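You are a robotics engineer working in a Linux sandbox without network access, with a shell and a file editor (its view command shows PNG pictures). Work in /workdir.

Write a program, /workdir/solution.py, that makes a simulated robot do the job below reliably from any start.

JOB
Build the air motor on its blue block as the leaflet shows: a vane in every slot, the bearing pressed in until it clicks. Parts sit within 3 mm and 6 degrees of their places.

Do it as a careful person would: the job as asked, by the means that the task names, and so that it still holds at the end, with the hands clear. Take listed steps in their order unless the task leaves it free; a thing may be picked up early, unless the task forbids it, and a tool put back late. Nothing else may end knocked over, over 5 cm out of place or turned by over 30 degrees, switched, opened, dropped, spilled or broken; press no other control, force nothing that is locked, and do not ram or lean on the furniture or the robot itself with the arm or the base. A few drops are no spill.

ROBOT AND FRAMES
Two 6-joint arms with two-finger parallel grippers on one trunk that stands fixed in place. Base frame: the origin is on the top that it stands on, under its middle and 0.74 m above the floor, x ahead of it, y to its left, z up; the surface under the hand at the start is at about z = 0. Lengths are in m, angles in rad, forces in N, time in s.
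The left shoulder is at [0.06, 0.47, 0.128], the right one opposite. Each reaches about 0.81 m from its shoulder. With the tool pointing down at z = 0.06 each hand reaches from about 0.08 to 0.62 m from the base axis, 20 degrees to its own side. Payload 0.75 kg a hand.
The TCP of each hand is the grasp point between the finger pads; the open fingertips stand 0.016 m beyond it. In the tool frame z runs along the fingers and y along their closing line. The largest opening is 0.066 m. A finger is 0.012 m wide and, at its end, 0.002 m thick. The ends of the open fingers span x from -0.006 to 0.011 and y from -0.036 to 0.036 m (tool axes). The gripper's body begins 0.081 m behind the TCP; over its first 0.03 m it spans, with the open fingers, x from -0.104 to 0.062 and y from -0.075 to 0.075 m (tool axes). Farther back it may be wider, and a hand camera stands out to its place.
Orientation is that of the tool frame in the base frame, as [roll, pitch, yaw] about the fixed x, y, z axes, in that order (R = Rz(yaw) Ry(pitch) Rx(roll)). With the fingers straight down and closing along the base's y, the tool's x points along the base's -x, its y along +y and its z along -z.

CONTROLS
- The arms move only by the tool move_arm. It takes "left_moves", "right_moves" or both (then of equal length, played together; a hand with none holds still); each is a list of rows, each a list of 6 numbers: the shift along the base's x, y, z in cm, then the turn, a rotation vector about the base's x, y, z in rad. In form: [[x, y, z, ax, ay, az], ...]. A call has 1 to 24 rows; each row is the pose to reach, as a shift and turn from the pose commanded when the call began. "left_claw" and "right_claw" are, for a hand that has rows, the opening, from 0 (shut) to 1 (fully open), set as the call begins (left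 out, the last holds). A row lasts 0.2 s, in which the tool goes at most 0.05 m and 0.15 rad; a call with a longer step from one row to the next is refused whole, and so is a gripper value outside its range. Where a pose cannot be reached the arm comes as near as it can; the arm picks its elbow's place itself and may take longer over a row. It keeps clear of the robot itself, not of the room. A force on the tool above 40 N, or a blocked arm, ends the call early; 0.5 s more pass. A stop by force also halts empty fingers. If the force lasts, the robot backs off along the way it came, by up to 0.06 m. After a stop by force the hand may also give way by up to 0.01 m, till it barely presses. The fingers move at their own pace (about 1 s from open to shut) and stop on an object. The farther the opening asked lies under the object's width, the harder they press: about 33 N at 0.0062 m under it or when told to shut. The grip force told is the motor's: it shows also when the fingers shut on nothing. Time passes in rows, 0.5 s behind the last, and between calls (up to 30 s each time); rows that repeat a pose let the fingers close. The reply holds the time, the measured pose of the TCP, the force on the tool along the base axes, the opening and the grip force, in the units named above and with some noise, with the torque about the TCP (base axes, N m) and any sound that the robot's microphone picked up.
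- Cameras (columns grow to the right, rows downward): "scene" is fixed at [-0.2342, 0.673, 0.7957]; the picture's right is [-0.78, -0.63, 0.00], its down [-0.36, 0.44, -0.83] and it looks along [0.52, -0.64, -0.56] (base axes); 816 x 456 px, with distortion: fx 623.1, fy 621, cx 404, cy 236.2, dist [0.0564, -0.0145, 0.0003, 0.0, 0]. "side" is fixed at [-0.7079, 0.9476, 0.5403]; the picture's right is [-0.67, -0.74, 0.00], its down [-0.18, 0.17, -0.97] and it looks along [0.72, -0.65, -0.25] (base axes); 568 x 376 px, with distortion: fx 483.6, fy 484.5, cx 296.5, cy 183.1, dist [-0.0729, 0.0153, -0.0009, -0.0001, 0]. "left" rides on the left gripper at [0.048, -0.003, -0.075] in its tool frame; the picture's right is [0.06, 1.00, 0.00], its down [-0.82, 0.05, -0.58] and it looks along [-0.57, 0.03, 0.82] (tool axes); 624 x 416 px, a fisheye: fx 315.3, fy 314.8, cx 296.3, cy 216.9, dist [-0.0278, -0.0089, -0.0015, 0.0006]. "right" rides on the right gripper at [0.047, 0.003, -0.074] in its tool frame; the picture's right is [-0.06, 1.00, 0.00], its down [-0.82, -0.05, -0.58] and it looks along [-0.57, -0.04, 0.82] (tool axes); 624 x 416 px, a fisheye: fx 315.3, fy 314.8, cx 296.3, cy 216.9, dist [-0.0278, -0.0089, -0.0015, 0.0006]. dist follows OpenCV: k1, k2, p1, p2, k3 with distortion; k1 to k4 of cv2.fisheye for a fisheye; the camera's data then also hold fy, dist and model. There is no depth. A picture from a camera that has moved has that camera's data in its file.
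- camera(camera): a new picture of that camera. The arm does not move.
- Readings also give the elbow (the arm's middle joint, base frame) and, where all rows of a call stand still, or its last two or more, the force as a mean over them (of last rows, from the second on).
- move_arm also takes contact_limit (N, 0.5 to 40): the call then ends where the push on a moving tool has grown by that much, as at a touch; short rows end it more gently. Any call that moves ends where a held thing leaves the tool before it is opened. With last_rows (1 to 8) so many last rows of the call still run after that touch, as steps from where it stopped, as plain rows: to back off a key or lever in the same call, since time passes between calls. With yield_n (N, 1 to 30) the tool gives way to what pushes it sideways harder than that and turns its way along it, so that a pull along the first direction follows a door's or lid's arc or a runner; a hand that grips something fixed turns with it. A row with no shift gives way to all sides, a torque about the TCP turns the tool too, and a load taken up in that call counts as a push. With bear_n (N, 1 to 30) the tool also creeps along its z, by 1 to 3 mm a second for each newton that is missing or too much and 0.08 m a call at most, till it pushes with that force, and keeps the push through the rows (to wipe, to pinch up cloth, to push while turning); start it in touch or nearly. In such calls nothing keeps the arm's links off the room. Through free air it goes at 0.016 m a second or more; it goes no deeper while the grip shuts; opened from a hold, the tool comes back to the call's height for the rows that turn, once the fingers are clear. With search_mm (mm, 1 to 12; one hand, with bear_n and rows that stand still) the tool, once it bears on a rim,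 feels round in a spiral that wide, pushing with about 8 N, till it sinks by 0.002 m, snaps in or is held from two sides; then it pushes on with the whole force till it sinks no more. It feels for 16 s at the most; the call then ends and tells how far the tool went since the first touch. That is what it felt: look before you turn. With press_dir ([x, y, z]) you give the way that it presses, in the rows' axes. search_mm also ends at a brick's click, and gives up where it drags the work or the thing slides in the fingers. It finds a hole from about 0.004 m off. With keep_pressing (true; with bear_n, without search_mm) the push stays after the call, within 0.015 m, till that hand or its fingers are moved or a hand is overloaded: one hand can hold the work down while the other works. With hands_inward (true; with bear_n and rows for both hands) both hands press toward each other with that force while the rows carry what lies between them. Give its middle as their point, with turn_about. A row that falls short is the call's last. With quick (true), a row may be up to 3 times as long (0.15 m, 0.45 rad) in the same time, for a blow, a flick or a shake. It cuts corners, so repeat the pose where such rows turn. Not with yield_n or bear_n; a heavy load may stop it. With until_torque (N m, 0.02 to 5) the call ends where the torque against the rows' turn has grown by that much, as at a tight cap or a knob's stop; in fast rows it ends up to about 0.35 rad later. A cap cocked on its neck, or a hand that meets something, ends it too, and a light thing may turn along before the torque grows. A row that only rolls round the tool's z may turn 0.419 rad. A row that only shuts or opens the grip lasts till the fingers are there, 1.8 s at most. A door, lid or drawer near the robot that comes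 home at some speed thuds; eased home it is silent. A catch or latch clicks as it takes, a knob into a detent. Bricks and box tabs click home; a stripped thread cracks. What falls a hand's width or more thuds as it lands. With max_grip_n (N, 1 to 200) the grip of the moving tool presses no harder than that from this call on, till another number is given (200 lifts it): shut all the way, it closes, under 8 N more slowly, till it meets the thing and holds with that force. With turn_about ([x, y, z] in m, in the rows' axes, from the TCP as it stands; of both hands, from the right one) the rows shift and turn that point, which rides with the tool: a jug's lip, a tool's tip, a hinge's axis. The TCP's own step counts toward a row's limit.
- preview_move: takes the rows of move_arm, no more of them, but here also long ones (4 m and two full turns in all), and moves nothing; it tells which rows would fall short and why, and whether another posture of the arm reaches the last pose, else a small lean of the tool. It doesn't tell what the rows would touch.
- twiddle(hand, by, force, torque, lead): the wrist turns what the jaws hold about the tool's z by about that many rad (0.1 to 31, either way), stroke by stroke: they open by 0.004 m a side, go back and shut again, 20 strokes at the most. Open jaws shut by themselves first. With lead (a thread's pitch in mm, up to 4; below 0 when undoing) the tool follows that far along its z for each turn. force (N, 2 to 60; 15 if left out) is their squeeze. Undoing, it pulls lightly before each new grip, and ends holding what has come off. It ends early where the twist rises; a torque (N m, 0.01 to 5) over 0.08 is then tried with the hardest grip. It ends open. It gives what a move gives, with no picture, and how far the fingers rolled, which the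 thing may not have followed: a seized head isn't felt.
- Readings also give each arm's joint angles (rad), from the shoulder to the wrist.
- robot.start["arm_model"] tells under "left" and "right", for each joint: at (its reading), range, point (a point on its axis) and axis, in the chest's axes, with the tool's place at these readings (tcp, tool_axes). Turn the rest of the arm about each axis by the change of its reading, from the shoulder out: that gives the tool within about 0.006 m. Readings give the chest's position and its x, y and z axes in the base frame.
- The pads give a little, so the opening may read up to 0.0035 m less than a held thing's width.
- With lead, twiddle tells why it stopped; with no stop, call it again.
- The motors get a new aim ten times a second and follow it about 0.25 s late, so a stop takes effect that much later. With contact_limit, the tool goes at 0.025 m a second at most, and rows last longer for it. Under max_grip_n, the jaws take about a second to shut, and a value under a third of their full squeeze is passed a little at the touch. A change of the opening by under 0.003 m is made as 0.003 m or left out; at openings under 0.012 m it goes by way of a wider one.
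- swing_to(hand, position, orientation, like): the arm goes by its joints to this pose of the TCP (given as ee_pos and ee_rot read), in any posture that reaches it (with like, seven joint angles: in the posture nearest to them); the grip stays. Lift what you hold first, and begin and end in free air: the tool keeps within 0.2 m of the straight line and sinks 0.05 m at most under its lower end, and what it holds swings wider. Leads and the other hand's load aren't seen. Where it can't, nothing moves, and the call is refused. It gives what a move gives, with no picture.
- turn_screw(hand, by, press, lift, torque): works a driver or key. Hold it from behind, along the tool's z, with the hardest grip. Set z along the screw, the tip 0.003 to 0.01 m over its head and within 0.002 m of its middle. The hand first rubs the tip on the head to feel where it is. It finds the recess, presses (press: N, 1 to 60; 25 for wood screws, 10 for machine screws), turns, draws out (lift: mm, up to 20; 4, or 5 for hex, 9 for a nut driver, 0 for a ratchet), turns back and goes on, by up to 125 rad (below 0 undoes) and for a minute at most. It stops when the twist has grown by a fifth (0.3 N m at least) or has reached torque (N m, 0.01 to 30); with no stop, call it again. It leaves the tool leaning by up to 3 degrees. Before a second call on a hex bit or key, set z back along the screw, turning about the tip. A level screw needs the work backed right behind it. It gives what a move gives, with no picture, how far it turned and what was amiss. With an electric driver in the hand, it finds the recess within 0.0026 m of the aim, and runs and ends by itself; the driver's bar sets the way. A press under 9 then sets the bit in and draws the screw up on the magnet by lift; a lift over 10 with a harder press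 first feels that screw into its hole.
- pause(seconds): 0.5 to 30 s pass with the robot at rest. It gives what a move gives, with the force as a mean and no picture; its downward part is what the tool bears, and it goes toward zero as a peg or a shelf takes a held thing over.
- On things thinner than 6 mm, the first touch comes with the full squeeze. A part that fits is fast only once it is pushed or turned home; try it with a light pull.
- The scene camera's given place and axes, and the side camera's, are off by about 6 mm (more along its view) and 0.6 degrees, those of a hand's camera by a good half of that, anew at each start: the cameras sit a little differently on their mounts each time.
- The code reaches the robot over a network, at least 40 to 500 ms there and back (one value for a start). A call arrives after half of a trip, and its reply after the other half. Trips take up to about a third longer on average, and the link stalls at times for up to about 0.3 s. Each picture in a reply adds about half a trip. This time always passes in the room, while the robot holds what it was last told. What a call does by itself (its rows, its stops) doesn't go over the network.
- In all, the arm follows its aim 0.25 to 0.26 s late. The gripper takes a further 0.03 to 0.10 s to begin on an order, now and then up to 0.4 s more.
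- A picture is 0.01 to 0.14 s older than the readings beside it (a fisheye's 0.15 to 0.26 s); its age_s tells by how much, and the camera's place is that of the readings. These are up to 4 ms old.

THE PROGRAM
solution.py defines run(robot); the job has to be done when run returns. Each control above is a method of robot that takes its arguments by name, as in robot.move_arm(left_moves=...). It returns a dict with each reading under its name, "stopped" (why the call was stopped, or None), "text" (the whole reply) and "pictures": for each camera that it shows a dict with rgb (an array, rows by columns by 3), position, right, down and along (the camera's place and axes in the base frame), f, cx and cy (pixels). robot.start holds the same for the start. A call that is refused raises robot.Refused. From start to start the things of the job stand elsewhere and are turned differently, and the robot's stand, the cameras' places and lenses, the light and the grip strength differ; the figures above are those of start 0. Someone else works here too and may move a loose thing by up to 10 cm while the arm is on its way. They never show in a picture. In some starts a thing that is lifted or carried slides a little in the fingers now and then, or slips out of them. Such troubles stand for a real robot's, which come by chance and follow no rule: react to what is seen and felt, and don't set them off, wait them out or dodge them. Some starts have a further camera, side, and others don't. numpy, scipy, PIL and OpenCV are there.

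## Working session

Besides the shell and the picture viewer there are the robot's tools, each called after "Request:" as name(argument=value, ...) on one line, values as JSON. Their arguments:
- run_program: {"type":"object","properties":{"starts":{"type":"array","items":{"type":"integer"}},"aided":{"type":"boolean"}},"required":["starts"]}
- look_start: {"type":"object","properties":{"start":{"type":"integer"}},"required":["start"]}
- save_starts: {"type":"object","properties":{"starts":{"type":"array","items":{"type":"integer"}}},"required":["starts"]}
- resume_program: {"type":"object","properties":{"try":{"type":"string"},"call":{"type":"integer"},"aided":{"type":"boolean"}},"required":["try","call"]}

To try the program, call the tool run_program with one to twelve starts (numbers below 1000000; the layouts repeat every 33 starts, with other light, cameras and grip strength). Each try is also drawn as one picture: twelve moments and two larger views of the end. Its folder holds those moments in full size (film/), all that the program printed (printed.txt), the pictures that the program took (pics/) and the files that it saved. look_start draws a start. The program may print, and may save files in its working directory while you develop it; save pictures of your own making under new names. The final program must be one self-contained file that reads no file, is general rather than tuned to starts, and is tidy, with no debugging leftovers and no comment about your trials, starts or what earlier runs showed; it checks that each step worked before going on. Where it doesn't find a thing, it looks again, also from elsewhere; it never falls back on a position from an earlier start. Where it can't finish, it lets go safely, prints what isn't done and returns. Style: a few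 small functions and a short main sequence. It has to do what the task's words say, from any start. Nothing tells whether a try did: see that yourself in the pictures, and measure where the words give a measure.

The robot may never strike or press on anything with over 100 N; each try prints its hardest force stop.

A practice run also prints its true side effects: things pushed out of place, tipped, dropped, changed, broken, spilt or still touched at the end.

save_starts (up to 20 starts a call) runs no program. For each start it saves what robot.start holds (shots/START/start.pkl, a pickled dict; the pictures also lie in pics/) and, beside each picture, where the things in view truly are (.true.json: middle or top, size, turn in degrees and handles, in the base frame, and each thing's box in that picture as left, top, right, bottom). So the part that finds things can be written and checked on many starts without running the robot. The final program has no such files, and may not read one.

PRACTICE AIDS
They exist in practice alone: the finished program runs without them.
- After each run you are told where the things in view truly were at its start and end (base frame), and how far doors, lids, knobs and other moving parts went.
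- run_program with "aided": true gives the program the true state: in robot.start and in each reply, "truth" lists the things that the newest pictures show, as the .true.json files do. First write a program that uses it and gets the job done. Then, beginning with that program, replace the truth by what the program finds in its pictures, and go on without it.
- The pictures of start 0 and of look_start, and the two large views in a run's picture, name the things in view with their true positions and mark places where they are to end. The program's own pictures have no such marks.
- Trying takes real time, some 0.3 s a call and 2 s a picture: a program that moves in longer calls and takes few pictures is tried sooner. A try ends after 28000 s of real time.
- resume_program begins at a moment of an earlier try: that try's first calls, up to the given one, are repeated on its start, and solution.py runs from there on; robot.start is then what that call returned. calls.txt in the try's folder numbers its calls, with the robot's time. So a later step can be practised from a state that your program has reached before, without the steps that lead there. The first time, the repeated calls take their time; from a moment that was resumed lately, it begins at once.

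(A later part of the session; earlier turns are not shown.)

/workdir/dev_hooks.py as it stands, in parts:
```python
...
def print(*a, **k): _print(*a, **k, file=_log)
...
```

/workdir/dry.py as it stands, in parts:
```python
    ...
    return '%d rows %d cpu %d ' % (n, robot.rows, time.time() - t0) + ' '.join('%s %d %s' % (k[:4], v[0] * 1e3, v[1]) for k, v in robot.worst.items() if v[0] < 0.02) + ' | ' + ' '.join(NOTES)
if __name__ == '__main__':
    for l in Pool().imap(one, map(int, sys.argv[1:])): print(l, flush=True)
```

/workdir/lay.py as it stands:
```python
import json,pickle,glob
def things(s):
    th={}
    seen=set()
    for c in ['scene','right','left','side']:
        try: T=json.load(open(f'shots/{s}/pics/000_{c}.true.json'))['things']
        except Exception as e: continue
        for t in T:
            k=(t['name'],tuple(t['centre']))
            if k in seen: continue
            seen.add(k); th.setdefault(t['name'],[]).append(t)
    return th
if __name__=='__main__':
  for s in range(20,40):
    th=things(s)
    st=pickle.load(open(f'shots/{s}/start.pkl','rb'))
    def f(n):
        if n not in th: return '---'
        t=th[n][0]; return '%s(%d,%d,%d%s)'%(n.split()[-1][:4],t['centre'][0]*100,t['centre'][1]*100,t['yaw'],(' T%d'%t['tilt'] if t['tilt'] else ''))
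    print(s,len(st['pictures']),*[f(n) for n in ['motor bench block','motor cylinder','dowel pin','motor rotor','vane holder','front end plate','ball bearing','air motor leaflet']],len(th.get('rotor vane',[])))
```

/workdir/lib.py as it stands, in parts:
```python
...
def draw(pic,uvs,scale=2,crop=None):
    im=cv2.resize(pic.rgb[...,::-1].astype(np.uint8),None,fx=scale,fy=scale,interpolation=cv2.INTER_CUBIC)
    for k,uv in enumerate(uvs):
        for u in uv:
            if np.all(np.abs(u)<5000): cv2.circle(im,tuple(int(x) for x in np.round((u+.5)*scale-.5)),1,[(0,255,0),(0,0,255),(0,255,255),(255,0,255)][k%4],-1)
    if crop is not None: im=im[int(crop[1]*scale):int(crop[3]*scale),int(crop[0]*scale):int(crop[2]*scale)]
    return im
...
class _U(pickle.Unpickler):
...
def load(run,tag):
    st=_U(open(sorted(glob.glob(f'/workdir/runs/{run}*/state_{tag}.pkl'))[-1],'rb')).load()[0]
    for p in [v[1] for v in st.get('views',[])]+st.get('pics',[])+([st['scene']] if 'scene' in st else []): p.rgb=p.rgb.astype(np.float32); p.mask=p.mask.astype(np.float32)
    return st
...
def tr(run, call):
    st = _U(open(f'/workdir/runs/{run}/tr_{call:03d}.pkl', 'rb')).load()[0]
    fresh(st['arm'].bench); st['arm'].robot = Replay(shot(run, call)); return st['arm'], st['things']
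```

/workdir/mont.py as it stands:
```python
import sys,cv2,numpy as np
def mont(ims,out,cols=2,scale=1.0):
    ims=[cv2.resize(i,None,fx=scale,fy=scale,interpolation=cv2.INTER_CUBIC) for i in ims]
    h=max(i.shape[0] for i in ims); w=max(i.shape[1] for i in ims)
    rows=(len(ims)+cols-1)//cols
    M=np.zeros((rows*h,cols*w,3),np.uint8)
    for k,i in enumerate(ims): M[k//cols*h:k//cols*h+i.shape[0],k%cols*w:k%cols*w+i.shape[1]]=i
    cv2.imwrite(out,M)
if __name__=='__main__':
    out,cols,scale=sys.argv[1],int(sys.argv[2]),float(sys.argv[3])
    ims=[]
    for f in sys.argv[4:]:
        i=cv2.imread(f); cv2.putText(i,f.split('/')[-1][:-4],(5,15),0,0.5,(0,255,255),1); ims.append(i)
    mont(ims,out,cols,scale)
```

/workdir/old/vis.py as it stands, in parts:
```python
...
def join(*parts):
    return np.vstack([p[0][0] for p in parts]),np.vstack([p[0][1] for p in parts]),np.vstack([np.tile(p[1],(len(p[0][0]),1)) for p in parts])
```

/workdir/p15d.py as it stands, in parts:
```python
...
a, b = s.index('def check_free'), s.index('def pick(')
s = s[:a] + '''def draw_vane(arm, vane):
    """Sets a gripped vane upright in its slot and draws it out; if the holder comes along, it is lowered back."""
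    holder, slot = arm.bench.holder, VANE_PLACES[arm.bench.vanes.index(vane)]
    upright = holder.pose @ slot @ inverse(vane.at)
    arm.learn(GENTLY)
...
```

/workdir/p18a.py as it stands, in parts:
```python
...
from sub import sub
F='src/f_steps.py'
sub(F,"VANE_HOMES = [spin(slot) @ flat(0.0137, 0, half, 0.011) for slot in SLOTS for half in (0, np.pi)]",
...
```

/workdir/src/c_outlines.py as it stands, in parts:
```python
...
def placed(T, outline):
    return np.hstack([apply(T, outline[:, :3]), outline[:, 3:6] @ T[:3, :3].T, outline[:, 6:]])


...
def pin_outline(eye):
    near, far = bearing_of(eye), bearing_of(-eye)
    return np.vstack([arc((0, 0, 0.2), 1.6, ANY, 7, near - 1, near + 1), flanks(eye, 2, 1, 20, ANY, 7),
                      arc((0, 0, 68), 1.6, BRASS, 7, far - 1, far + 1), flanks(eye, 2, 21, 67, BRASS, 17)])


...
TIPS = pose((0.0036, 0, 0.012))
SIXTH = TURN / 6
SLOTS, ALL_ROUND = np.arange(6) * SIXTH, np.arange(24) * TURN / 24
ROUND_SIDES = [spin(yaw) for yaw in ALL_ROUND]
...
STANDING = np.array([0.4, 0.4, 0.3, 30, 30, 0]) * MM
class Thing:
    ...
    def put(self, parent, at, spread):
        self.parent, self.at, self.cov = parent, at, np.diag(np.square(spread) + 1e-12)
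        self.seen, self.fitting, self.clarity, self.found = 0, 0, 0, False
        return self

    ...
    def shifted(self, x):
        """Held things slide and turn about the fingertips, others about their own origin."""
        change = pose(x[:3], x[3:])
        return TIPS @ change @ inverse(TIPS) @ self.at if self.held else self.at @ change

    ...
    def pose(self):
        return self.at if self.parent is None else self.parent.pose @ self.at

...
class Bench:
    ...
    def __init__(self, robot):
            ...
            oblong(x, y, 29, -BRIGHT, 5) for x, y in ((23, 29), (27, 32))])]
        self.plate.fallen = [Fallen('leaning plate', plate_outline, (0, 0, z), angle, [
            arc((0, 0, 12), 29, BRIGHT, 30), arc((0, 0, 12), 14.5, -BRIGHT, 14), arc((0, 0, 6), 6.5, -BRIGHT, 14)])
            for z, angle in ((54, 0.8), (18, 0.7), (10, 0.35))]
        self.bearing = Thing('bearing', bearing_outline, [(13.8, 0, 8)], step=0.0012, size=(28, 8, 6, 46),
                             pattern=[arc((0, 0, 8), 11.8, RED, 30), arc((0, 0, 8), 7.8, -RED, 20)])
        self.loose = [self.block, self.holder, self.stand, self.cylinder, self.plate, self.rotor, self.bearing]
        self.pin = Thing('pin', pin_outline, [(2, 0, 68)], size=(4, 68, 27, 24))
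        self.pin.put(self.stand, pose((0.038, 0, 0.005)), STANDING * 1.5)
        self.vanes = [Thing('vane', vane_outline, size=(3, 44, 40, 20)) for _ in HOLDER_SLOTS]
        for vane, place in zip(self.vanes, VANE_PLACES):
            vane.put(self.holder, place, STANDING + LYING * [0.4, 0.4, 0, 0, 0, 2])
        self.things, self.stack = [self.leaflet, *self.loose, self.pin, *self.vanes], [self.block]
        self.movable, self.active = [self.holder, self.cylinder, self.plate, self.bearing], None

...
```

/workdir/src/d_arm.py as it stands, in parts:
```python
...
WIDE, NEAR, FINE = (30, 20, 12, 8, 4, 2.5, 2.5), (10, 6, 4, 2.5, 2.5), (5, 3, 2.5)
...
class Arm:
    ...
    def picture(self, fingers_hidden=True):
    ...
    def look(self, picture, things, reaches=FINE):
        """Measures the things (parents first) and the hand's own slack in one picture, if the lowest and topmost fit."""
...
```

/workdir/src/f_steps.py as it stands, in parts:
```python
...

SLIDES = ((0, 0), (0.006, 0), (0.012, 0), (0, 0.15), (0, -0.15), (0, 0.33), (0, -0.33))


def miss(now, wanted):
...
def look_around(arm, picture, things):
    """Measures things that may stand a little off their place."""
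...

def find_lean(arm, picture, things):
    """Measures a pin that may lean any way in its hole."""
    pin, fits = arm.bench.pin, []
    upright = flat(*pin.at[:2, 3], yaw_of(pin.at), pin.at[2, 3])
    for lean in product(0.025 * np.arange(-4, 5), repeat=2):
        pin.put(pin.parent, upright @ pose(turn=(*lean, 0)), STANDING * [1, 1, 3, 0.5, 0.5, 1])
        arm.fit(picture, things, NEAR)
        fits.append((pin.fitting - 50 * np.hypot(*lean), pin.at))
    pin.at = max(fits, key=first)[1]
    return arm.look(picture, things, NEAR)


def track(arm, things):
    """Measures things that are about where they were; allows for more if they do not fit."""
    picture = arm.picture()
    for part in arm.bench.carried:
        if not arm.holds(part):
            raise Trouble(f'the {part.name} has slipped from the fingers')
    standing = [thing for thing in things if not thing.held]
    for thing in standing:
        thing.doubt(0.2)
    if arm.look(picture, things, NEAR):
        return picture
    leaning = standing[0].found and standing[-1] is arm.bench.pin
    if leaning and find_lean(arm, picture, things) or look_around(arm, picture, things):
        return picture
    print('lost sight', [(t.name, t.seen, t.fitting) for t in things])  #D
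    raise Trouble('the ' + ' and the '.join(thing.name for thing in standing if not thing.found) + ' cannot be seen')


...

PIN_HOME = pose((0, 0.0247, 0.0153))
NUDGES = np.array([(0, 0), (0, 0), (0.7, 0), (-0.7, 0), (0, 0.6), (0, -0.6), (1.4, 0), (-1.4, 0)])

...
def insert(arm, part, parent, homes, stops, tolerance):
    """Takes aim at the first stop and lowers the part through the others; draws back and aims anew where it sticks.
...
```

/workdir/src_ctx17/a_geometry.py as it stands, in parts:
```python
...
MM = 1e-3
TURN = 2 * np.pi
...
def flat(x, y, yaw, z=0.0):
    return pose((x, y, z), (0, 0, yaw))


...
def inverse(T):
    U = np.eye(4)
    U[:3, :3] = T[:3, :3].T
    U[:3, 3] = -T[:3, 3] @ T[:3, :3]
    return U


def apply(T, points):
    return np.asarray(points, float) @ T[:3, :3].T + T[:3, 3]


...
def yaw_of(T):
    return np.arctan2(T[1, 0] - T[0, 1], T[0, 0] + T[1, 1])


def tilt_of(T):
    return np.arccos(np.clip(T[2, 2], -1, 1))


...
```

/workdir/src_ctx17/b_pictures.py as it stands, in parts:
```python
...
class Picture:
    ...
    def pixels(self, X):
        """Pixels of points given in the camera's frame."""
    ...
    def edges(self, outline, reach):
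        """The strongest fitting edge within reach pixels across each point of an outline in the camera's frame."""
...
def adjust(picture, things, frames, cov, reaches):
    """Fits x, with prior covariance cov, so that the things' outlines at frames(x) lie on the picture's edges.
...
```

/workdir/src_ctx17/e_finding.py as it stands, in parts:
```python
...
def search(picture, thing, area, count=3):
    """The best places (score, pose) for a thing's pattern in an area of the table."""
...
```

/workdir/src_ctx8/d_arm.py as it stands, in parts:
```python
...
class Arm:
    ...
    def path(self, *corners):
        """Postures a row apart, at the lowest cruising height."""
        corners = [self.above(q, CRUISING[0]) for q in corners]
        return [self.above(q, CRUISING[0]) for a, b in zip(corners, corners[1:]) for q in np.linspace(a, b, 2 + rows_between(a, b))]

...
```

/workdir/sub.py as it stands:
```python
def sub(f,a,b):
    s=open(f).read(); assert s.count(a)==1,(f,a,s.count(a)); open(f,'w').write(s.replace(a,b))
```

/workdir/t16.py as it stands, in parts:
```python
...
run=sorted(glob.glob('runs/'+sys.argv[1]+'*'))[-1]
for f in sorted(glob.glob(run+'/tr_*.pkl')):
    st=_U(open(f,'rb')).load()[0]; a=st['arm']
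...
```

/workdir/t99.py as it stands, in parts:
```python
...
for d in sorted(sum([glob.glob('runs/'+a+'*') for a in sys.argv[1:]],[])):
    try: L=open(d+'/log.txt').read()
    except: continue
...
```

View /workdir/v/a.png

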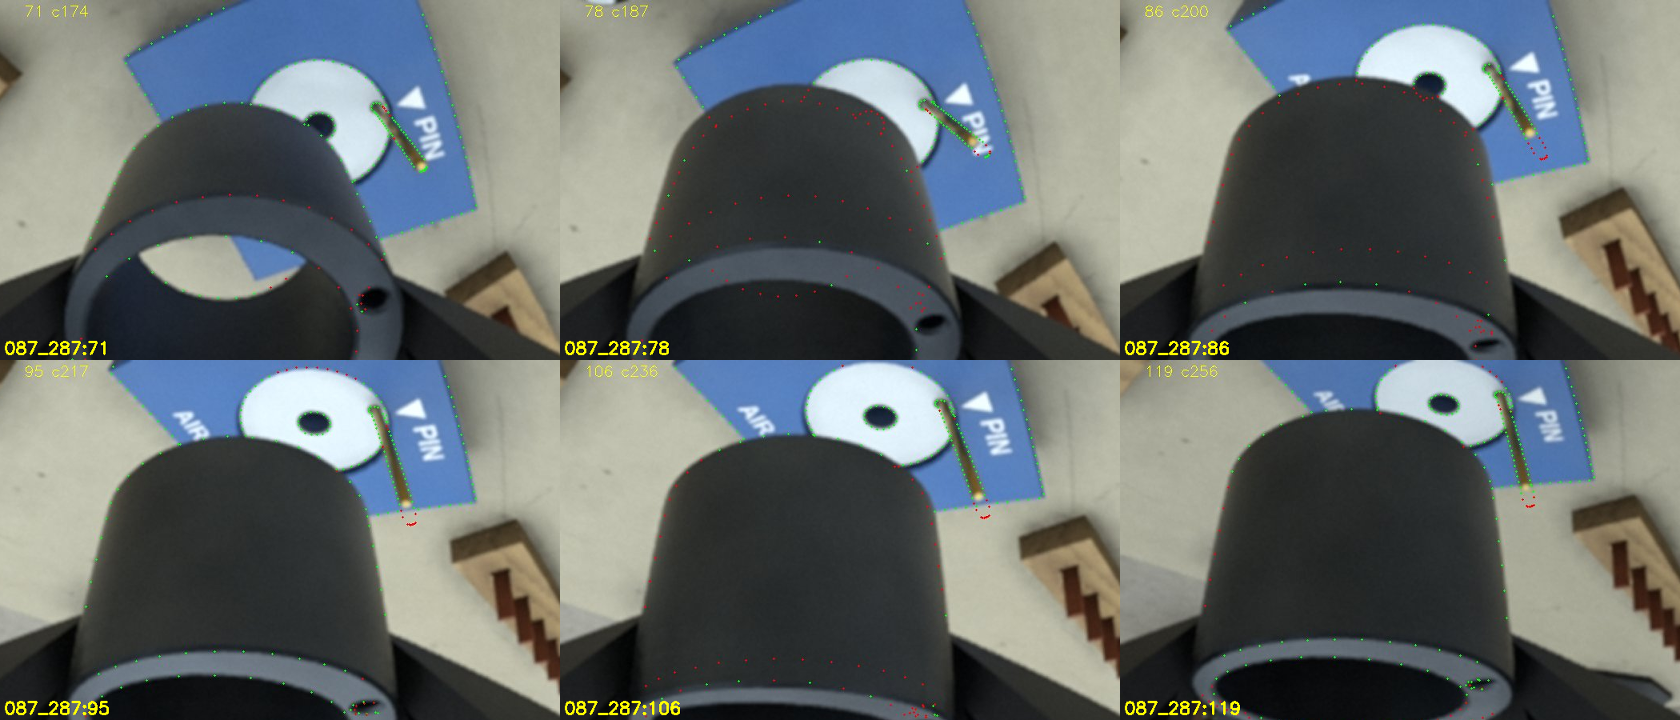

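```bash
cd /workdir && ls runs/087_start287/pics | head -5; ls runs/087_start287/pics | wc -l; for r in 080 081 082 084; do for d in runs/${r}_*; do echo -n "$(ls $d/pics 2>/dev/null| wc -l) "; done; echo; done; grep -n -A12 "^def pin_outline" src/c_outlines.py; cat src/b_pictures.py
```

```text
000_left.json
000_left.png
000_right.json
000_right.png
000_scene.json
518
562 540 646 522 522 284 552 550 546 876 554 532 
504 532 496 536 574 506 510 504 494 142 592 620 
528 530 536 508 524 582 516 550 498 526 528 548 
730 530 538 552 622 604 564 548 534 524 
127:def pin_outline(eye):
128-    near, far = bearing_of(eye), bearing_of(-eye)
129-    return np.vstack([arc((0, 0, 0.2), 1.6, ANY, 7, near - 1, near + 1), flanks(eye, 2, 1, 20, ANY, 7),
130-                      arc((0, 0, 68), 1.6, BRASS, 7, far - 1, far + 1), flanks(eye, 2, 21, 67, BRASS, 17)])
131-
132-
133-def vane_outline(eye):
134-    return box_rim(eye, (5.5, 1.5, 22), BROWN, 2.2)
135-
136-
137-def pin_stand_outline(eye):
138-    return np.vstack([oblong(65, 32, 19, -BLUE, 5), arc((-30, 0, 19), 6.4, -BRIGHT, 16)])
139-
# ---------------------------------------------------------------- pictures

class Picture:
    def __init__(self, data):
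        self.rgb = np.asarray(data['rgb']).astype(np.float32)
        self.eye = pose(data['position'])
        self.eye[:3, :3] = Rotation.from_matrix(np.array([data[k] for k in ('right', 'down', 'along')]).T).as_matrix()
        self.focal = np.array([data['f'], data.get('fy', data['f'])])
        self.middle = np.array([data['cx'], data['cy']])
        self.dist = np.append(data.get('dist', []), np.zeros(5))
        self.fisheye = data.get('model') == 'fisheye'
        self.mask = np.zeros(self.rgb.shape[:2], np.float32)
        self.mask[3:-3, 3:-3] = 1
        if self.fisheye:
            v, u = np.indices(self.mask.shape)
            self.mask[np.hypot(u - self.middle[0], v - self.middle[1]) > self.focal[0]] = 0

    def pixels(self, X):
        """Pixels of points given in the camera's frame."""
        k = self.dist
        if self.fisheye:
            r = np.hypot(X[..., 0], X[..., 1]) + 1e-12
            t = np.minimum(np.arctan2(r, X[..., 2]), 1.4)
            gain = t * np.polyval([k[3], k[2], k[1], k[0], 1], t * t) / r
            return X[..., :2] * gain[..., None] * self.focal + self.middle
        xy = np.clip(X[..., :2] / np.maximum(X[..., 2:], 1e-3), -1.2, 1.2)
        gain = np.polyval([k[4], k[1], k[0], 1], np.sum(xy * xy, -1))
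        return xy * gain[..., None] * self.focal + self.middle

    def sample(self, image, uv):
        uv = uv.astype(np.float32)
        return cv2.remap(image, uv[..., 0], uv[..., 1], cv2.INTER_LINEAR, borderMode=cv2.BORDER_CONSTANT)

    def cover(self, X):
        """Masks the picture from a finger's outline down to the lower edge."""
        uv = self.pixels(X)
        polygon = np.vstack([uv, [uv[-1, 0], 999], [uv[0, 0], 999]]).round().astype(np.int32)
        cv2.fillPoly(self.mask, [polygon], 0)
        cv2.polylines(self.mask, [polygon], False, 0, 5)

    def blank(self, points):
        """Masks the part of the picture that these points of the room span."""
        uv = self.pixels(apply(inverse(self.eye), points)).round().astype(np.int32)
        cv2.fillConvexPoly(self.mask, cv2.convexHull(uv), 0)

    def edges(self, outline, reach):
        """The strongest fitting edge within reach pixels across each point of an outline in the camera's frame."""
        uv = self.pixels(outline[:, :3])
        along = self.pixels(outline[:, :3] + 1e-4 * outline[:, 3:6]) - uv
        along /= np.linalg.norm(along, axis=-1, keepdims=True) + 1e-12
        normal = along[:, ::-1] * [-1, 1]
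        steps = np.arange(-reach - 2.5, reach + 2.51, 0.5)
        grid = uv[:, None] + steps[:, None] * normal[:, None]
        profile = sum(self.sample(self.rgb, grid + k * along[:, None]) for k in (-1, 0, 1)) / 3
        kernel = np.arange(-2, 2.1, 0.5)
        kernel = -kernel * np.exp(-kernel ** 2)
        fall = np.lib.stride_tricks.sliding_window_view(profile, 9, axis=1) @ (2 * kernel / np.abs(kernel).sum())
        free = self.sample(self.mask, grid[:, 4:-4]) > 0.99
        strength, steps = contrast(fall, outline[:, None, 6:]), steps[4:-4]
        a, b, c = strength[:, :-2], strength[:, 1:-1], strength[:, 2:]
        peaks = np.sqrt(np.maximum(b - 3, 0)) * (b >= a) * (b > c) * free[:, 1:-1]
        best = np.arange(len(uv)), np.argmax(peaks * np.exp(-0.5 * (steps[1:-1] / reach) ** 2), 1)
        a, b, c = a[best], b[best], c[best]
        offset = steps[best[1] + 1] + 0.25 * np.clip((a - c) / np.minimum(a - 2 * b + c, -1e-6), -1, 1)
        return uv + offset[:, None] * normal, normal, free[:, len(steps) // 2], np.minimum(peaks[best] ** 2 / 15, 1)


def contrast(fall, colours):
    """How far a colour falls: along the given weights, or in any way where these are zero."""
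    grey = fall.mean(-1)
    anyway = np.sqrt(grey ** 2 + 2 * np.sum((fall - grey[..., None]) ** 2, -1))
    return np.where(np.any(colours != 0, -1), np.sum(fall * colours, -1), anyway)


def in_sight(points, eye, drums):
    """Which points an eye sees past upright drums (radius, low, high in mm)."""
    ray, clear = eye - points, np.ones(len(points), bool)
    for radius, low, high in (np.reshape(drums, (-1, 3)) + [-0.4, 0.4, -0.4]) * MM:
        enters, leaves = np.clip(np.sort((np.array([[low], [high]]) - points[:, 2]) / (ray[:, 2] + 1e-12), 0), 0, 1)
        nearest = np.clip(-np.sum(points[:, :2] * ray[:, :2], 1) / (np.sum(ray[:, :2] ** 2, 1) + 1e-12), enters, leaves)
        clear &= (enters == leaves) | (np.linalg.norm(points[:, :2] + nearest[:, None] * ray[:, :2], axis=1) > radius)
    return clear


def visible_outlines(things, frames):
    """Each thing's outline in its own frame, without what the others hide of it."""
    outlines = []
    for thing, frame in zip(things, frames):
        outline = thing.outline(inverse(frame)[:3, 3] / MM)
        for other, back in zip(things, map(inverse, frames)):
            if other is not thing:
                points = apply(back @ frame, outline[:, :3])
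                outline = outline[(points[:, 2] > other.deck * MM) & in_sight(points, back[:3, 3], other.drums)]
        outlines.append(outline)
    return outlines


def adjust(picture, things, frames, cov, reaches):
    """Fits x, with prior covariance cov, so that the things' outlines at frames(x) lie on the picture's edges.

    Each outline may also look a little thicker or thinner than it is.
    Returns x, its covariance, and for each thing how many outline points are in view, how many fit,
    and how clearly its level edges show, which are the ones that tell of a slide in the fingers.
    """
    n, count = len(cov), len(things)
    root, z = np.linalg.cholesky(cov) @ np.eye(n, n + count), np.zeros(n + count)
    for reach in reaches:
        outlines = visible_outlines(things, frames(root @ z))
        owner = np.repeat(np.arange(count), [len(outline) for outline in outlines])
        found, normal, seen, strength = picture.edges(np.vstack(list(map(placed, frames(root @ z), outlines))), reach)

        def misses(y):
            points = np.vstack([apply(T, outline[:, :3]) for T, outline in zip(frames(root @ y), outlines)])
            return np.sum((picture.pixels(points) - found) * normal, 1) + 0.25 * y[n + owner]

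        before = misses(z)
        J = np.stack([(misses(z + d) - before) / 1e-3 for d in 1e-3 * np.eye(len(z))], 1)
        step = np.zeros(len(z))
        for scale in reach / np.array([2, 3, 4, 4]):
            weight = (seen & (strength > 0)) / (1 + ((before + J @ step) / scale) ** 2) ** 2 / scale ** 2
            H = (J.T * weight) @ J + np.eye(len(z))
            step = -np.linalg.solve(H, (J.T * weight) @ before + z)
        z = z + step
    fits, level = seen & (strength > 0) & (np.abs(misses(z)) < 1), normal[:, 1] ** 2
    counts = [(int(seen[own].sum()), int(fits[own].sum()),
               (fits * strength)[own] @ level[own] / (seen[own] @ level[own] + 4))
              for own in owner == np.arange(count)[:, None]]
    return root @ z, root @ np.linalg.inv(H) @ root.T, counts
```

```bash
cd /workdir && nproc && cat > t100.py <<'E'
from lib import *
from lib import _U
import sys,os
from multiprocessing import Pool
def new_lean(arm, picture, things, w=3):
    pin = arm.bench.pin
    def clarity(at):
        frame = inverse(picture.eye) @ pin.parent.pose @ at
        outline = pin_outline(inverse(frame)[:3, 3] / MM)
        _, _, seen, strength = picture.edges(placed(frame, outline), 1.5)
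        return (seen * strength) @ (outline[:, 2] + (w-1) * .068*(outline[:, 2] > 0.0675))
    pivot = pose([*PIN_HOME[:2, 3], pin.at[2, 3] + 0.006])
    c = [pivot @ pose(turn=(*lean, 0)) @ flat(0, 0, yaw_of(pin.at), -0.006) for lean in product(0.012 * np.arange(-15, 16), repeat=2)]
    s = np.array(list(map(clarity, c))); k = np.argmax(s)
    tops = np.array([apply(a, [0, 0, .068]) for a in c]); rival = s[np.linalg.norm(tops - tops[k], axis=1) > .0022].max()
    pin.put(pin.parent, c[k], STANDING * [1, 1, 1, 0.3, 0.3, 1])
    arm.look(picture, things, (2.5, 2.5))
    return s[k], rival, tops[k]
def one(d):
    run=os.path.basename(d); out=[]
    L=open(d+'/log.txt').read(); a=re.search(r'CHECKPOINT s4 call (\d+)',L); b=re.search(r'CHECKPOINT s5 call (\d+)',L)
    if not a: return out
    for f in sorted(glob.glob(d+'/tr_*.pkl')):
        c=int(f[-7:-4])
        if c<int(a[1]) or b and c>int(b[1]): continue
        st=_U(open(f,'rb')).load()[0]
        if [t.name for t in st['things']]!=['block','pin','cylinder'] or not st['things'][-1].held: continue
        arm,things=tr(run,c); block,pin,cyl=things
        try: picture=track(arm,[block,cyl])
        except Trouble: continue
        s,r,top=new_lean(arm,picture,[block,pin])
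        frame=inverse(picture.eye)@pin.pose; uv=picture.pixels(placed(frame,pin_outline(inverse(frame)[:3,3]/MM))[:,:3]); m=uv.mean(0)
        x0,y0=int(np.clip(m[0]-35,0,550)),int(np.clip(m[1]-35,0,340))
        im=draw(picture,[uv[::2]],3,(x0,y0,x0+70,y0+70)).copy(); cv2.putText(im,run[-3:]+' %d'%c,(2,14),0,.5,(0,255,255),1)
        out.append((run,c,s,r,top*1e3,apply(pin.at,[0,0,.068])*1e3,pin.seen,pin.fitting,im))
    return out
if __name__=='__main__':
    R=Pool(4).map(one,sorted(sum([glob.glob('runs/'+a+'*') for a in sys.argv[1:]],[])))
    pickle.dump(R,open('v/lean.pkl','wb'))
    for o in R:
        if o: print(o[0][0][-3:],' | '.join('%.1f/%.1f %s %d/%d'%(x[2],x[3],np.round(x[5][:2],1),x[7],x[6]) for x in o))
E
time python t100.py 080 081 082 084 087 | sed -E 's/ +/ /g; s/\[ /[/g' | cut -c1-620
```

```text
2
218 3.1/2.5 [0.3 27.1] 45/45 | 3.1/2.3 [-0.1 26.9] 43/45
230 3.1/2.2 [0.7 24.6] 42/43 | 3.1/2.3 [0.9 24.5] 42/43
231 3.0/2.1 [2.7 27.1] 45/49 | 3.1/2.4 [0.7 28.5] 46/49 | 3.1/2.3 [3. 30.] 46/49 | 3.1/2.4 [0.7 31.2] 47/49 | 3.1/2.1 [3.1 30.6] 41/49 | 3.1/2.3 [0.9 31.6] 48/49 | 3.1/2.2 [2.6 29.3] 41/49 | 3.1/2.3 [0.1 30.9] 48/49 | 3.1/2.2 [1.9 32.9] 48/49 | 3.0/2.0 [4.4 31.6] 43/49
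232 3.1/2.5 [-0.1 26. ] 45/47
233 3.0/2.9 [-0.6 24.9] 42/45 | 3.1/2.6 [-0.5 25.4] 45/45
234 3.1/2.2 [0.8 26.7] 44/49 | 3.1/2.4 [1.3 26.4] 44/49 | 3.0/2.2 [0.1 26.5] 46/49 | 3.1/2.4 [0.5 25.3] 45/49
235 3.0/2.7 [2.5 25.6] 45/49 | 3.1/2.2 [1.9 25.4] 46/49
236 3.1/2.6 [1.8 27.3] 48/49 | 3.1/2.4 [2.1 27.4] 46/48
237 3.0/2.3 [0.3 28.6] 43/47 | 3.0/2.4 [0.8 29.6] 44/47
245 3.1/2.7 [0.2 25.6] 41/43 | 3.0/2.3 [0.1 25.9] 37/43
256 3.1/2.1 [-2.2 24.8] 46/49 | 3.1/2.9 [-2.2 24.3] 48/49 | 3.1/2.2 [-1.8 24.7] 45/49 | 3.1/2.8 [-2. 24.6] 48/49
257 3.1/2.7 [-0.1 26.1] 48/49 | 3.1/2.3 [-0.1 26.3] 48/49
234 3.1/2.2 [0.9 25.1] 46/47 | 3.1/2.3 [1.2 25.3] 45/47
238 3.1/2.6 [-0.9 27.2] 45/49 | 3.1/2.3 [1. 29.4] 45/49 | 3.0/2.5 [-1. 26.] 42/49 | 3.1/2.3 [1.1 28.1] 46/49
239 3.1/2.2 [-0.4 25.9] 47/49 | 3.1/2.3 [-0.2 26.6] 45/49
240 3.1/2.8 [2.4 26.6] 42/47 | 3.1/2.1 [2.8 27. ] 45/47
241 3.0/2.3 [0.5 25.6] 41/47
242 3.1/2.2 [1.1 25.8] 44/49 | 3.0/2.5 [0.8 26.4] 44/49
243 3.1/2.4 [-0.3 25.6] 41/47 | 3.1/2.3 [-0.7 25.4] 47/47
244 3.0/2.9 [0. 27.6] 47/49
245 3.1/2.5 [0. 25.8] 39/43 | 3.0/2.1 [-0.1 26.4] 39/43
247 3.1/2.3 [-0.6 26.1] 39/43
248 3.0/2.1 [-1.5 24.7] 43/45 | 3.0/2.8 [-1.3 25.7] 43/45
249 3.1/2.5 [-2. 27.5] 49/49 | 3.1/2.1 [-2.2 27.4] 47/49
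250 3.0/2.3 [1.6 25.1] 43/45
251 3.0/2.1 [-0.4 27.5] 42/45 | 3.1/2.3 [-0.5 27.4] 43/45
252 3.1/2.2 [-2.4 23.8] 44/49 | 3.1/2.4 [-2.3 23.7] 47/49
253 3.1/2.6 [0.2 24.9] 40/47 | 3.1/2.6 [0.5 24.8] 46/47
254 3.1/2.1 [-0.7 25. ] 46/47
255 3.0/2.1 [1. 25.5] 40/41 | 3.0/2.1 [1.6 26. ] 37/41
258 3.0/2.5 [-1.7 25.3] 43/49
259 3.1/2.5 [0.7 24.9] 39/45 | 3.1/2.3 [0.9 25.1] 44/45
260 3.0/2.5 [-0.2 25. ] 37/43 | 3.1/2.1 [0. 24.7] 41/43
261 3.1/2.2 [-1.1 26.7] 42/45 | 3.1/2.4 [-1.3 26.3] 45/45
262 3.1/2.3 [-0.8 24.1] 48/49 | 3.0/2.2 [-0.9 23.5] 46/49
275 3.1/2.2 [-1.4 28.1] 49/51 | 3.1/2.5 [-3.3 24.6] 46/51 | 3.1/2.4 [-1.8 25.9] 49/51 | 3.0/2.2 [-3.5 22.5] 43/51 | 3.1/2.5 [-3.4 31.5] 51/51 | 3.1/2.7 [-7.5 24.4] 46/51 | 3.1/1.6 [-11.5 26.9] 48/51 | 3.1/2.7 [-6.2 34.7] 49/51 | 1.6/1.5 [-10.3 28.1] 40/51 | 2.5/1.8 [-7.2 36.4] 50/50 | 2.1/1.7 [-7.7 28.6] 44/50 | 2.5/2.2 [-1.9 26.2] 45/51 | 1.8/1.7 [-6.1 29.5] 41/51 | 1.4/1.4 [-7.5 36.1] 42/51 | 2.9/2.7 [-2.3 33.2] 51/51 | 3.1/2.6 [-6.7 25.1] 46/51 | 3.1/2.9 [-3.2 32.4] 49/51 | 3.0/2.6 [-7.1 24.5] 46/51 | 3.1/2.4 [-5.4 33.2] 51/51 | 3.1/1.6 [-10.1 25.7] 49/51
276 3.1/3.1 [-10.4 14.4] 48/48 | 3.1/2.3 [-0.8 27.2] 47/49 | 3.1/3.1 [-1.8 28.4] 48/49 | 3.1/2.3 [-1.9 28. ] 48/49
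277 3.1/2.4 [0.6 24.1] 43/45
278 3.1/2.1 [-0.1 26.8] 46/49 | 3.1/2.2 [-0.2 27.2] 45/49 | 3.1/2.2 [-0.4 27.1] 45/49 | 3.1/2.2 [-0.2 27.2] 49/49
279 3.1/2.3 [2.5 27.2] 46/49 | 3.0/2.6 [1.5 26.9] 46/49
280 3.1/3.1 [-10.5 14.3] 7/7 | 3.1/2.1 [-0.8 27.1] 48/49
281 3.1/2.2 [-1.8 25. ] 49/49 | 3.1/2.9 [-2.6 26. ] 49/49
282 3.1/2.3 [0.4 24.3] 47/47 | 3.1/2.2 [-0.3 24.6] 46/47
285 3.1/2.4 [-3.4 20. ] 45/49 | 3.1/2.3 [-3.5 19.9] 47/49
286 3.1/2.6 [0.3 24.8] 39/49 | 3.1/2.3 [0.7 24.3] 45/49 | 3.0/2.5 [0.4 24.6] 44/49 | 3.1/2.3 [0.7 24.5] 47/49
283 3.0/2.2 [-0.1 25.4] 45/49
284 3.0/2.3 [-0.1 25.6] 41/43 | 3.1/2.4 [0.2 25.6] 42/43
287 3.1/2.1 [-1.5 26.2] 44/49 | 3.1/2.2 [-7.8 28.8] 44/49 | 1.8/1.6 [-11. 33.1] 42/49 | 3.1/1.6 [-10.9 35. ] 48/49 | 3.0/1.6 [-10.3 36.3] 49/49 | 2.7/1.6 [-10.8 36.5] 49/49 | 3.1/1.8 [-11.4 36.3] 49/49 | 2.8/1.8 [-10.8 36.4] 46/49 | 0.0/0.0 [-11. 35.7] 0/0 | 2.4/2.4 [-10.8 13.7] 41/49 | 2.3/1.6 [-9.9 13.5] 40/49 | 2.2/1.6 [-9. 13.3] 39/49 | 3.0/2.2 [-5.3 13.4] 46/49 | 1.1/1.0 [-7.4 24. ] 18/49 | 3.1/2.4 [-2.9 12.8] 46/49 | 2.3/1.6 [-10.8 13.2] 37/49 | 2.5/2.5 [-7.5 14.6] 46/49 | 3.0/2.4 [-0.5 14. ] 46/49 | 3.1/2.7 [-0.1 14.6] 49/49 | 3.1/2.4 [3.8 22.9] 48/49 | 3.1/2.6 [5. 25.6] 48/49
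288 3.0/2.3 [0.1 24.9] 40/41 | 3.0/2.8 [0.2 24.6] 43/43
289 3.1/2.1 [-1.5 24.1] 44/45 | 3.1/2.8 [-1.8 24.2] 43/45 | 3.1/2.1 [-3.7 23.2] 44/45 | 3.1/2.9 [-4.1 23.2] 45/45
290 3.0/2.1 [0.1 25.6] 43/43 | 3.0/2.0 [0.2 25.7] 43/43
291 3.1/2.7 [-1.1 24.8] 43/49
292 3.1/2.1 [-0.7 24.8] 48/49 | 3.0/2.2 [-0.6 24.9] 44/49
293 3.0/2.5 [0. 24.4] 39/43 | 3.1/2.5 [0.2 24.3] 41/43 | 3.0/2.4 [0.7 23.6] 37/43 | 3.1/2.3 [0.6 23.7] 42/43
294 3.0/2.3 [-0.5 25. ] 41/43 | 3.1/2.7 [-0.4 24.9] 42/43
295 3.1/2.1 [1.1 30.4] 48/49 | 3.1/3.0 [-10.7 15.5] 49/49 | 3.1/2.4 [-1.8 29.3] 48/49 | 3.1/3.1 [-4.7 24.5] 47/49 | 3.1/2.2 [-2.7 27.2] 45/49 | 3.1/2.1 [-5.7 21.7] 48/49 | 3.1/2.3 [1.1 25.9] 48/49 | 3.0/2.2 [-2.2 20.7] 45/49 | 3.1/2.5 [-2.4 30. ] 45/48 | 3.1/2.5 [-2.2 29.5] 45/48 | 3.0/2.4 [-5.2 24.5] 43/48 | 2.8/2.8 [-1. 22.8] 40/47 | 3.1/2.7 [-4.3 25.1] 45/47 | 2.9/2.8 [-1.3 28.2] 43/47 | 3.1/2.1 [-3.9 24.9] 44/47
296 3.0/2.2 [-0.2 25.6] 40/43 | 3.0/2.3 [-0.1 25.4] 40/43
real	1m14.192s
user	2m18.639s
sys	0m1.096s
```

```bash
cd /workdir && cat > p18b.py <<'E'
import sys,re
sys.path.insert(0,'.')
from sub import sub
F='src/f_steps.py'
s=open(F).read()
def cut(a,b): return s[s.index(a):s.index(b)]
sub(F,cut('def find_lean(','def track('),'''def showing(picture, frame):
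    """How well the pin shows at a pose in the camera's frame: its top, and the pixels of its sides less those missing."""
    outline = pin_outline(inverse(frame)[:3, 3] / MM)
    found, _, seen, strength = picture.edges(placed(frame, outline), 3)
    uv, top, brass = picture.pixels(apply(frame, outline[:, :3])), outline[:, 2] > 0.0675, outline[:, 2] > 0.0205
    fits = seen * strength * np.exp(-np.sum((found - uv) ** 2, 1) / 12)
    return 12 * fits[top].mean() + np.linalg.norm(np.ptp(uv[brass], axis=0)) * (fits[brass & ~top].mean() - 0.5)


def find_lean(pin, sights, levels):
    """Measures a pin that may lean any way in its hole, with its foot near one of the levels.

    Each sight is a picture with the pose, in its camera's frame, of what the pin stands in.
    """
    def score(at):
        return sum(showing(picture, frame @ at) for picture, frame in sights) - 300 * abs(at - pin.at)[2, 3] - 20 * tilt_of(at)

    hole = (PIN_HOME if pin.parent.name == 'block' else PIN_PLACE)[:2, 3]
    guesses = [pose((*hole, level + 0.006), lean) @ flat(0, 0, yaw_of(pin.at), -0.006)
               for level, *lean in product(levels, LEANS, LEANS, [0])]
    pin.put(pin.parent, max(guesses, key=score), STANDING * [1, 1, len(levels), 1, 1, 1])
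    for picture, frame in sights:
        x, pin.cov, counts = adjust(picture, [pin], lambda x: [frame @ pin.shifted(x)], pin.cov, (3, 2.5, 2.5))
        pin.at, pin.seen, pin.fitting = pin.shifted(x), pin.seen + counts[0][0], pin.fitting + counts[0][1]
    return pin.share > 0.5


''')
sub(F,'''(0, 0.33), (0, -0.33))
''','''(0, 0.33), (0, -0.33))
LEANS = 0.02 * np.arange(-10, 11)
''')
sub(F,'''    leaning = standing[0].found and standing[-1] is arm.bench.pin
    if leaning and find_lean(arm, picture, things) or look_around(arm, picture, things):
        return picture
''','''    pin = arm.bench.pin
    if standing[-1] is pin and arm.look(picture, [pin.parent], NEAR):
        if find_lean(pin, [(picture, inverse(picture.eye) @ pin.parent.pose)], [pin.at[2, 3]]):
            return picture
    if look_around(arm, picture, things):
        return picture
''')
sub(F,"PIN_HOME = pose((0, 0.0247, 0.0153))\n","")
sub('src/c_outlines.py',"SIXTH = TURN / 6\n","PIN_PLACE, PIN_HOME = pose((0.038, 0, 0.005)), pose((0, 0.0247, 0.0153))\nSIXTH = TURN / 6\n")
sub('src/c_outlines.py',"self.pin.put(self.stand, pose((0.038, 0, 0.005)), STANDING * 1.5)","self.pin.put(self.stand, PIN_PLACE, STANDING * 1.5)")
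E
python p18b.py && cat > t101.py <<'E'
from lib import *
from lib import _U
import sys,os,time
from multiprocessing import Pool
def one(d):
    run=os.path.basename(d); out=[]
    L=open(d+'/log.txt').read(); a=re.search(r'CHECKPOINT s4 call (\d+)',L); b=re.search(r'CHECKPOINT s5 call (\d+)',L)
    if not a: return out
    pl=re.findall(r"placed pin .*'pin \[([^\]]*)\] \S+/(\d+)",L); groups=[]
    for f in sorted(glob.glob(d+'/tr_*.pkl')):
        c=int(f[-7:-4])
        if c<int(a[1]) or b and c>int(b[1]): continue
        st=_U(open(f,'rb')).load()[0]
        if [t.name for t in st['things']]!=['block','pin','cylinder'] or not st['things'][-1].held: continue
        arm,things=tr(run,c); block,pin,cyl=things
        try: picture=track(arm,[block,cyl])
        except Trouble: continue
        item=(c,pin,(picture,inverse(picture.eye)@block.pose))
        if groups and c-groups[-1][-1][0]<=3: groups[-1].append(item)
        else: groups.append([item])
    for g in groups[:6]:
        pin=g[0][1]; z0=pin.at[2,3]; t=time.time()
        ok=find_lean(pin,[i[2] for i in g],PIN_HOME[2,3]+np.arange(-1,15,2.5)*MM)
        out.append((run,g[0][0],len(g),ok,apply(pin.at,[0,0,.068])*1e3,pin.share,z0*1e3+34,pl[-1],time.time()-t))
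    return out
if __name__=='__main__':
    R=Pool(2).map(one,sorted(sum([glob.glob('runs/'+a+'*') for a in sys.argv[1:]],[]))); E=[]
    for o in R:
        if o:
            tz=int(o[0][7][0].split()[-1]); E.append((o[0][2],o[0][6]-tz,o[0][4][2]-34-tz,o[0][5]))
            if len(o)>1 or max(map(abs,E[-1][1:3]))>1.3: print(o[0][0][-3:],'true',o[0][7],'was %.1f'%o[0][6],' | '.join('v%d %s %.2f'%(x[2],np.round(x[4]-[0,0,34],1),x[5]) for x in o))
    E=np.array(E); m=E[:,0]==2; print(len(E),'old',np.percentile(E[m,1],[0,10,50,90,100]),'new',np.percentile(E[m,2],[0,10,50,90,100]),'share',E[:,3].min(),'t',o[0][8])
E
time python t101.py 080 081 082 084 087 | sed -E 's/ +/ /g; s/\[ /[/g' | cut -c1-320
```

```text
231 true (' 0 26 54', '3') was 58.6 v2 [1.9 27.8 55.5] 0.76 | v2 [2. 30.7 55. ] 0.81 | v2 [1.9 30.7 55.1] 0.81 | v2 [1.1 29.8 54.8] 0.80 | v2 [2.7 31.5 54.3] 0.77
232 true ('-1 25 54', '1') was 54.8 v1 [0.3 25.8 55.6] 0.74
233 true ('-1 24 50', '1') was 52.2 v2 [-0.2 25. 51.6] 0.80
234 true (' 1 25 57', '2') was 57.4 v2 [1.4 26.4 58.7] 0.77 | v2 [0.7 26.1 58.8] 0.88
235 true (' 1 26 56', '2') was 58.1 v2 [2.1 25.4 58.8] 0.86
256 true (' 0 25 56', '1') was 56.7 v2 [-2.1 24.8 56.8] 0.78 | v2 [-2. 24.7 56.6] 0.79
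238 true (' 0 26 52', '3') was 56.8 v2 [0.2 28. 53. ] 0.81 | v2 [0.3 26.8 52.8] 0.77
239 true (' 0 25 56', '1') was 57.2 v2 [-0.4 26.1 58. ] 0.81
241 true (' 1 25 56', '1') was 56.3 v1 [-0.1 24.7 58.9] 0.83
242 true (' 1 26 56', '2') was 57.0 v2 [1.1 26.1 57.7] 0.83
244 true ('-1 26 56', '2') was 56.9 v1 [-0.6 26.9 59.3] 0.85
245 true (' 1 25 49', '2') was 49.5 v2 [-0. 26.4 50.6] 0.76
250 true (' 0 25 48', '1') was 52.5 v1 [-0.1 26.1 48. ] 0.77
252 true ('-1 25 56', '2') was 57.3 v2 [-2.3 23.8 57.3] 0.84
253 true ('-1 24 54', '1') was 54.8 v2 [0.8 24.2 57.2] 0.75
254 true (' 0 25 54', '1') was 55.0 v1 [-1.1 24.8 55.6] 0.77
262 true (' 0 24 56', '1') was 58.0 v2 [-0.9 23.7 57.1] 0.88
275 true (' 0 25 54', '1') was 59.9 v2 [-1.5 25.6 55.2] 0.82 | v2 [-2.1 23.4 55.2] 0.83 | v2 [-3.7 25.9 50.4] 0.77 | v2 [-2.9 26.5 48.1] 0.71 | v2 [-2.5 27. 48.1] 0.76 | v2 [-1.9 26.8 47.2] 0.77
276 true (' 0 26 56', '3') was 56.9 v2 [-0.7 27.4 57.4] 0.85 | v2 [-1.9 28.2 57.3] 0.91
278 true (' 1 26 56', '2') was 56.7 v2 [-0.3 27.1 57. ] 0.84 | v2 [-0.3 27.1 57.1] 0.85
279 true (' 0 26 56', '3') was 59.2 v2 [1.9 26.9 57.8] 0.71
280 true ('-1 26 56', '2') was 57.1 v2 [-0.7 27.2 57.4] 0.86
281 true ('-1 25 56', '2') was 58.0 v2 [-2.9 25.3 57.2] 0.80
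286 true (' 0 24 56', '0') was 57.2 v2 [0.5 24.5 58. ] 0.86 | v2 [0.5 24.6 57.8] 0.87
287 true ('-1 26 56', '2') was 58.6 v1 [-2.4 25.9 60.5] 0.85 | v1 [-4.6 29.8 52.2] 0.79 | v1 [-7.1 32.5 51.1] 0.74 | v1 [-2.9 33.4 50.2] 0.79 | v1 [-7.1 35.8 54. ] 0.76 | v1 [-4.6 34.9 52.6] 0.74
289 true (' 0 25 52', '1') was 52.9 v2 [-1.8 24.2 52.6] 0.80 | v2 [-4. 23.2 52.5] 0.82
291 true ('-1 25 56', '1') was 56.6 v1 [-1.3 24.5 57.5] 0.82
293 true (' 1 24 48', '0') was 49.1 v2 [0.2 24.4 49.1] 0.74 | v2 [0.7 23.6 48.9] 0.75
295 true (' 0 25 50', '3') was 58.1 v2 [-0.2 27.5 51. ] 0.80 | v2 [-3.6 25.7 50.8] 0.76 | v2 [-2.6 22.7 50.3] 0.82 | v2 [2.1 22.9 50.4] 0.81 | v1 [-2.4 29. 53.3] 0.86 | v2 [-2.1 27.2 49.4] 0.84
57 old [0.02 0.38 0.83 2.71 8.13] new [0.2 0.43 1. 1.76 3.24] share 0.696969696969697 t 4.670220613479614<string>:1262: RuntimeWarning: Mean of empty slice.
numpy/_core/_methods.py:144: RuntimeWarning: invalid value encountered in scalar divide
  ret = ret.dtype.type(ret / rcount)
<string>:1262: RuntimeWarning: Mean of empty slice.
numpy/_core/_methods.py:144: RuntimeWarning: invalid value encountered in scalar divide
  ret = ret.dtype.type(ret / rcount)

real	3m12.679s
user	6m5.264s
sys	0m1.108s
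```

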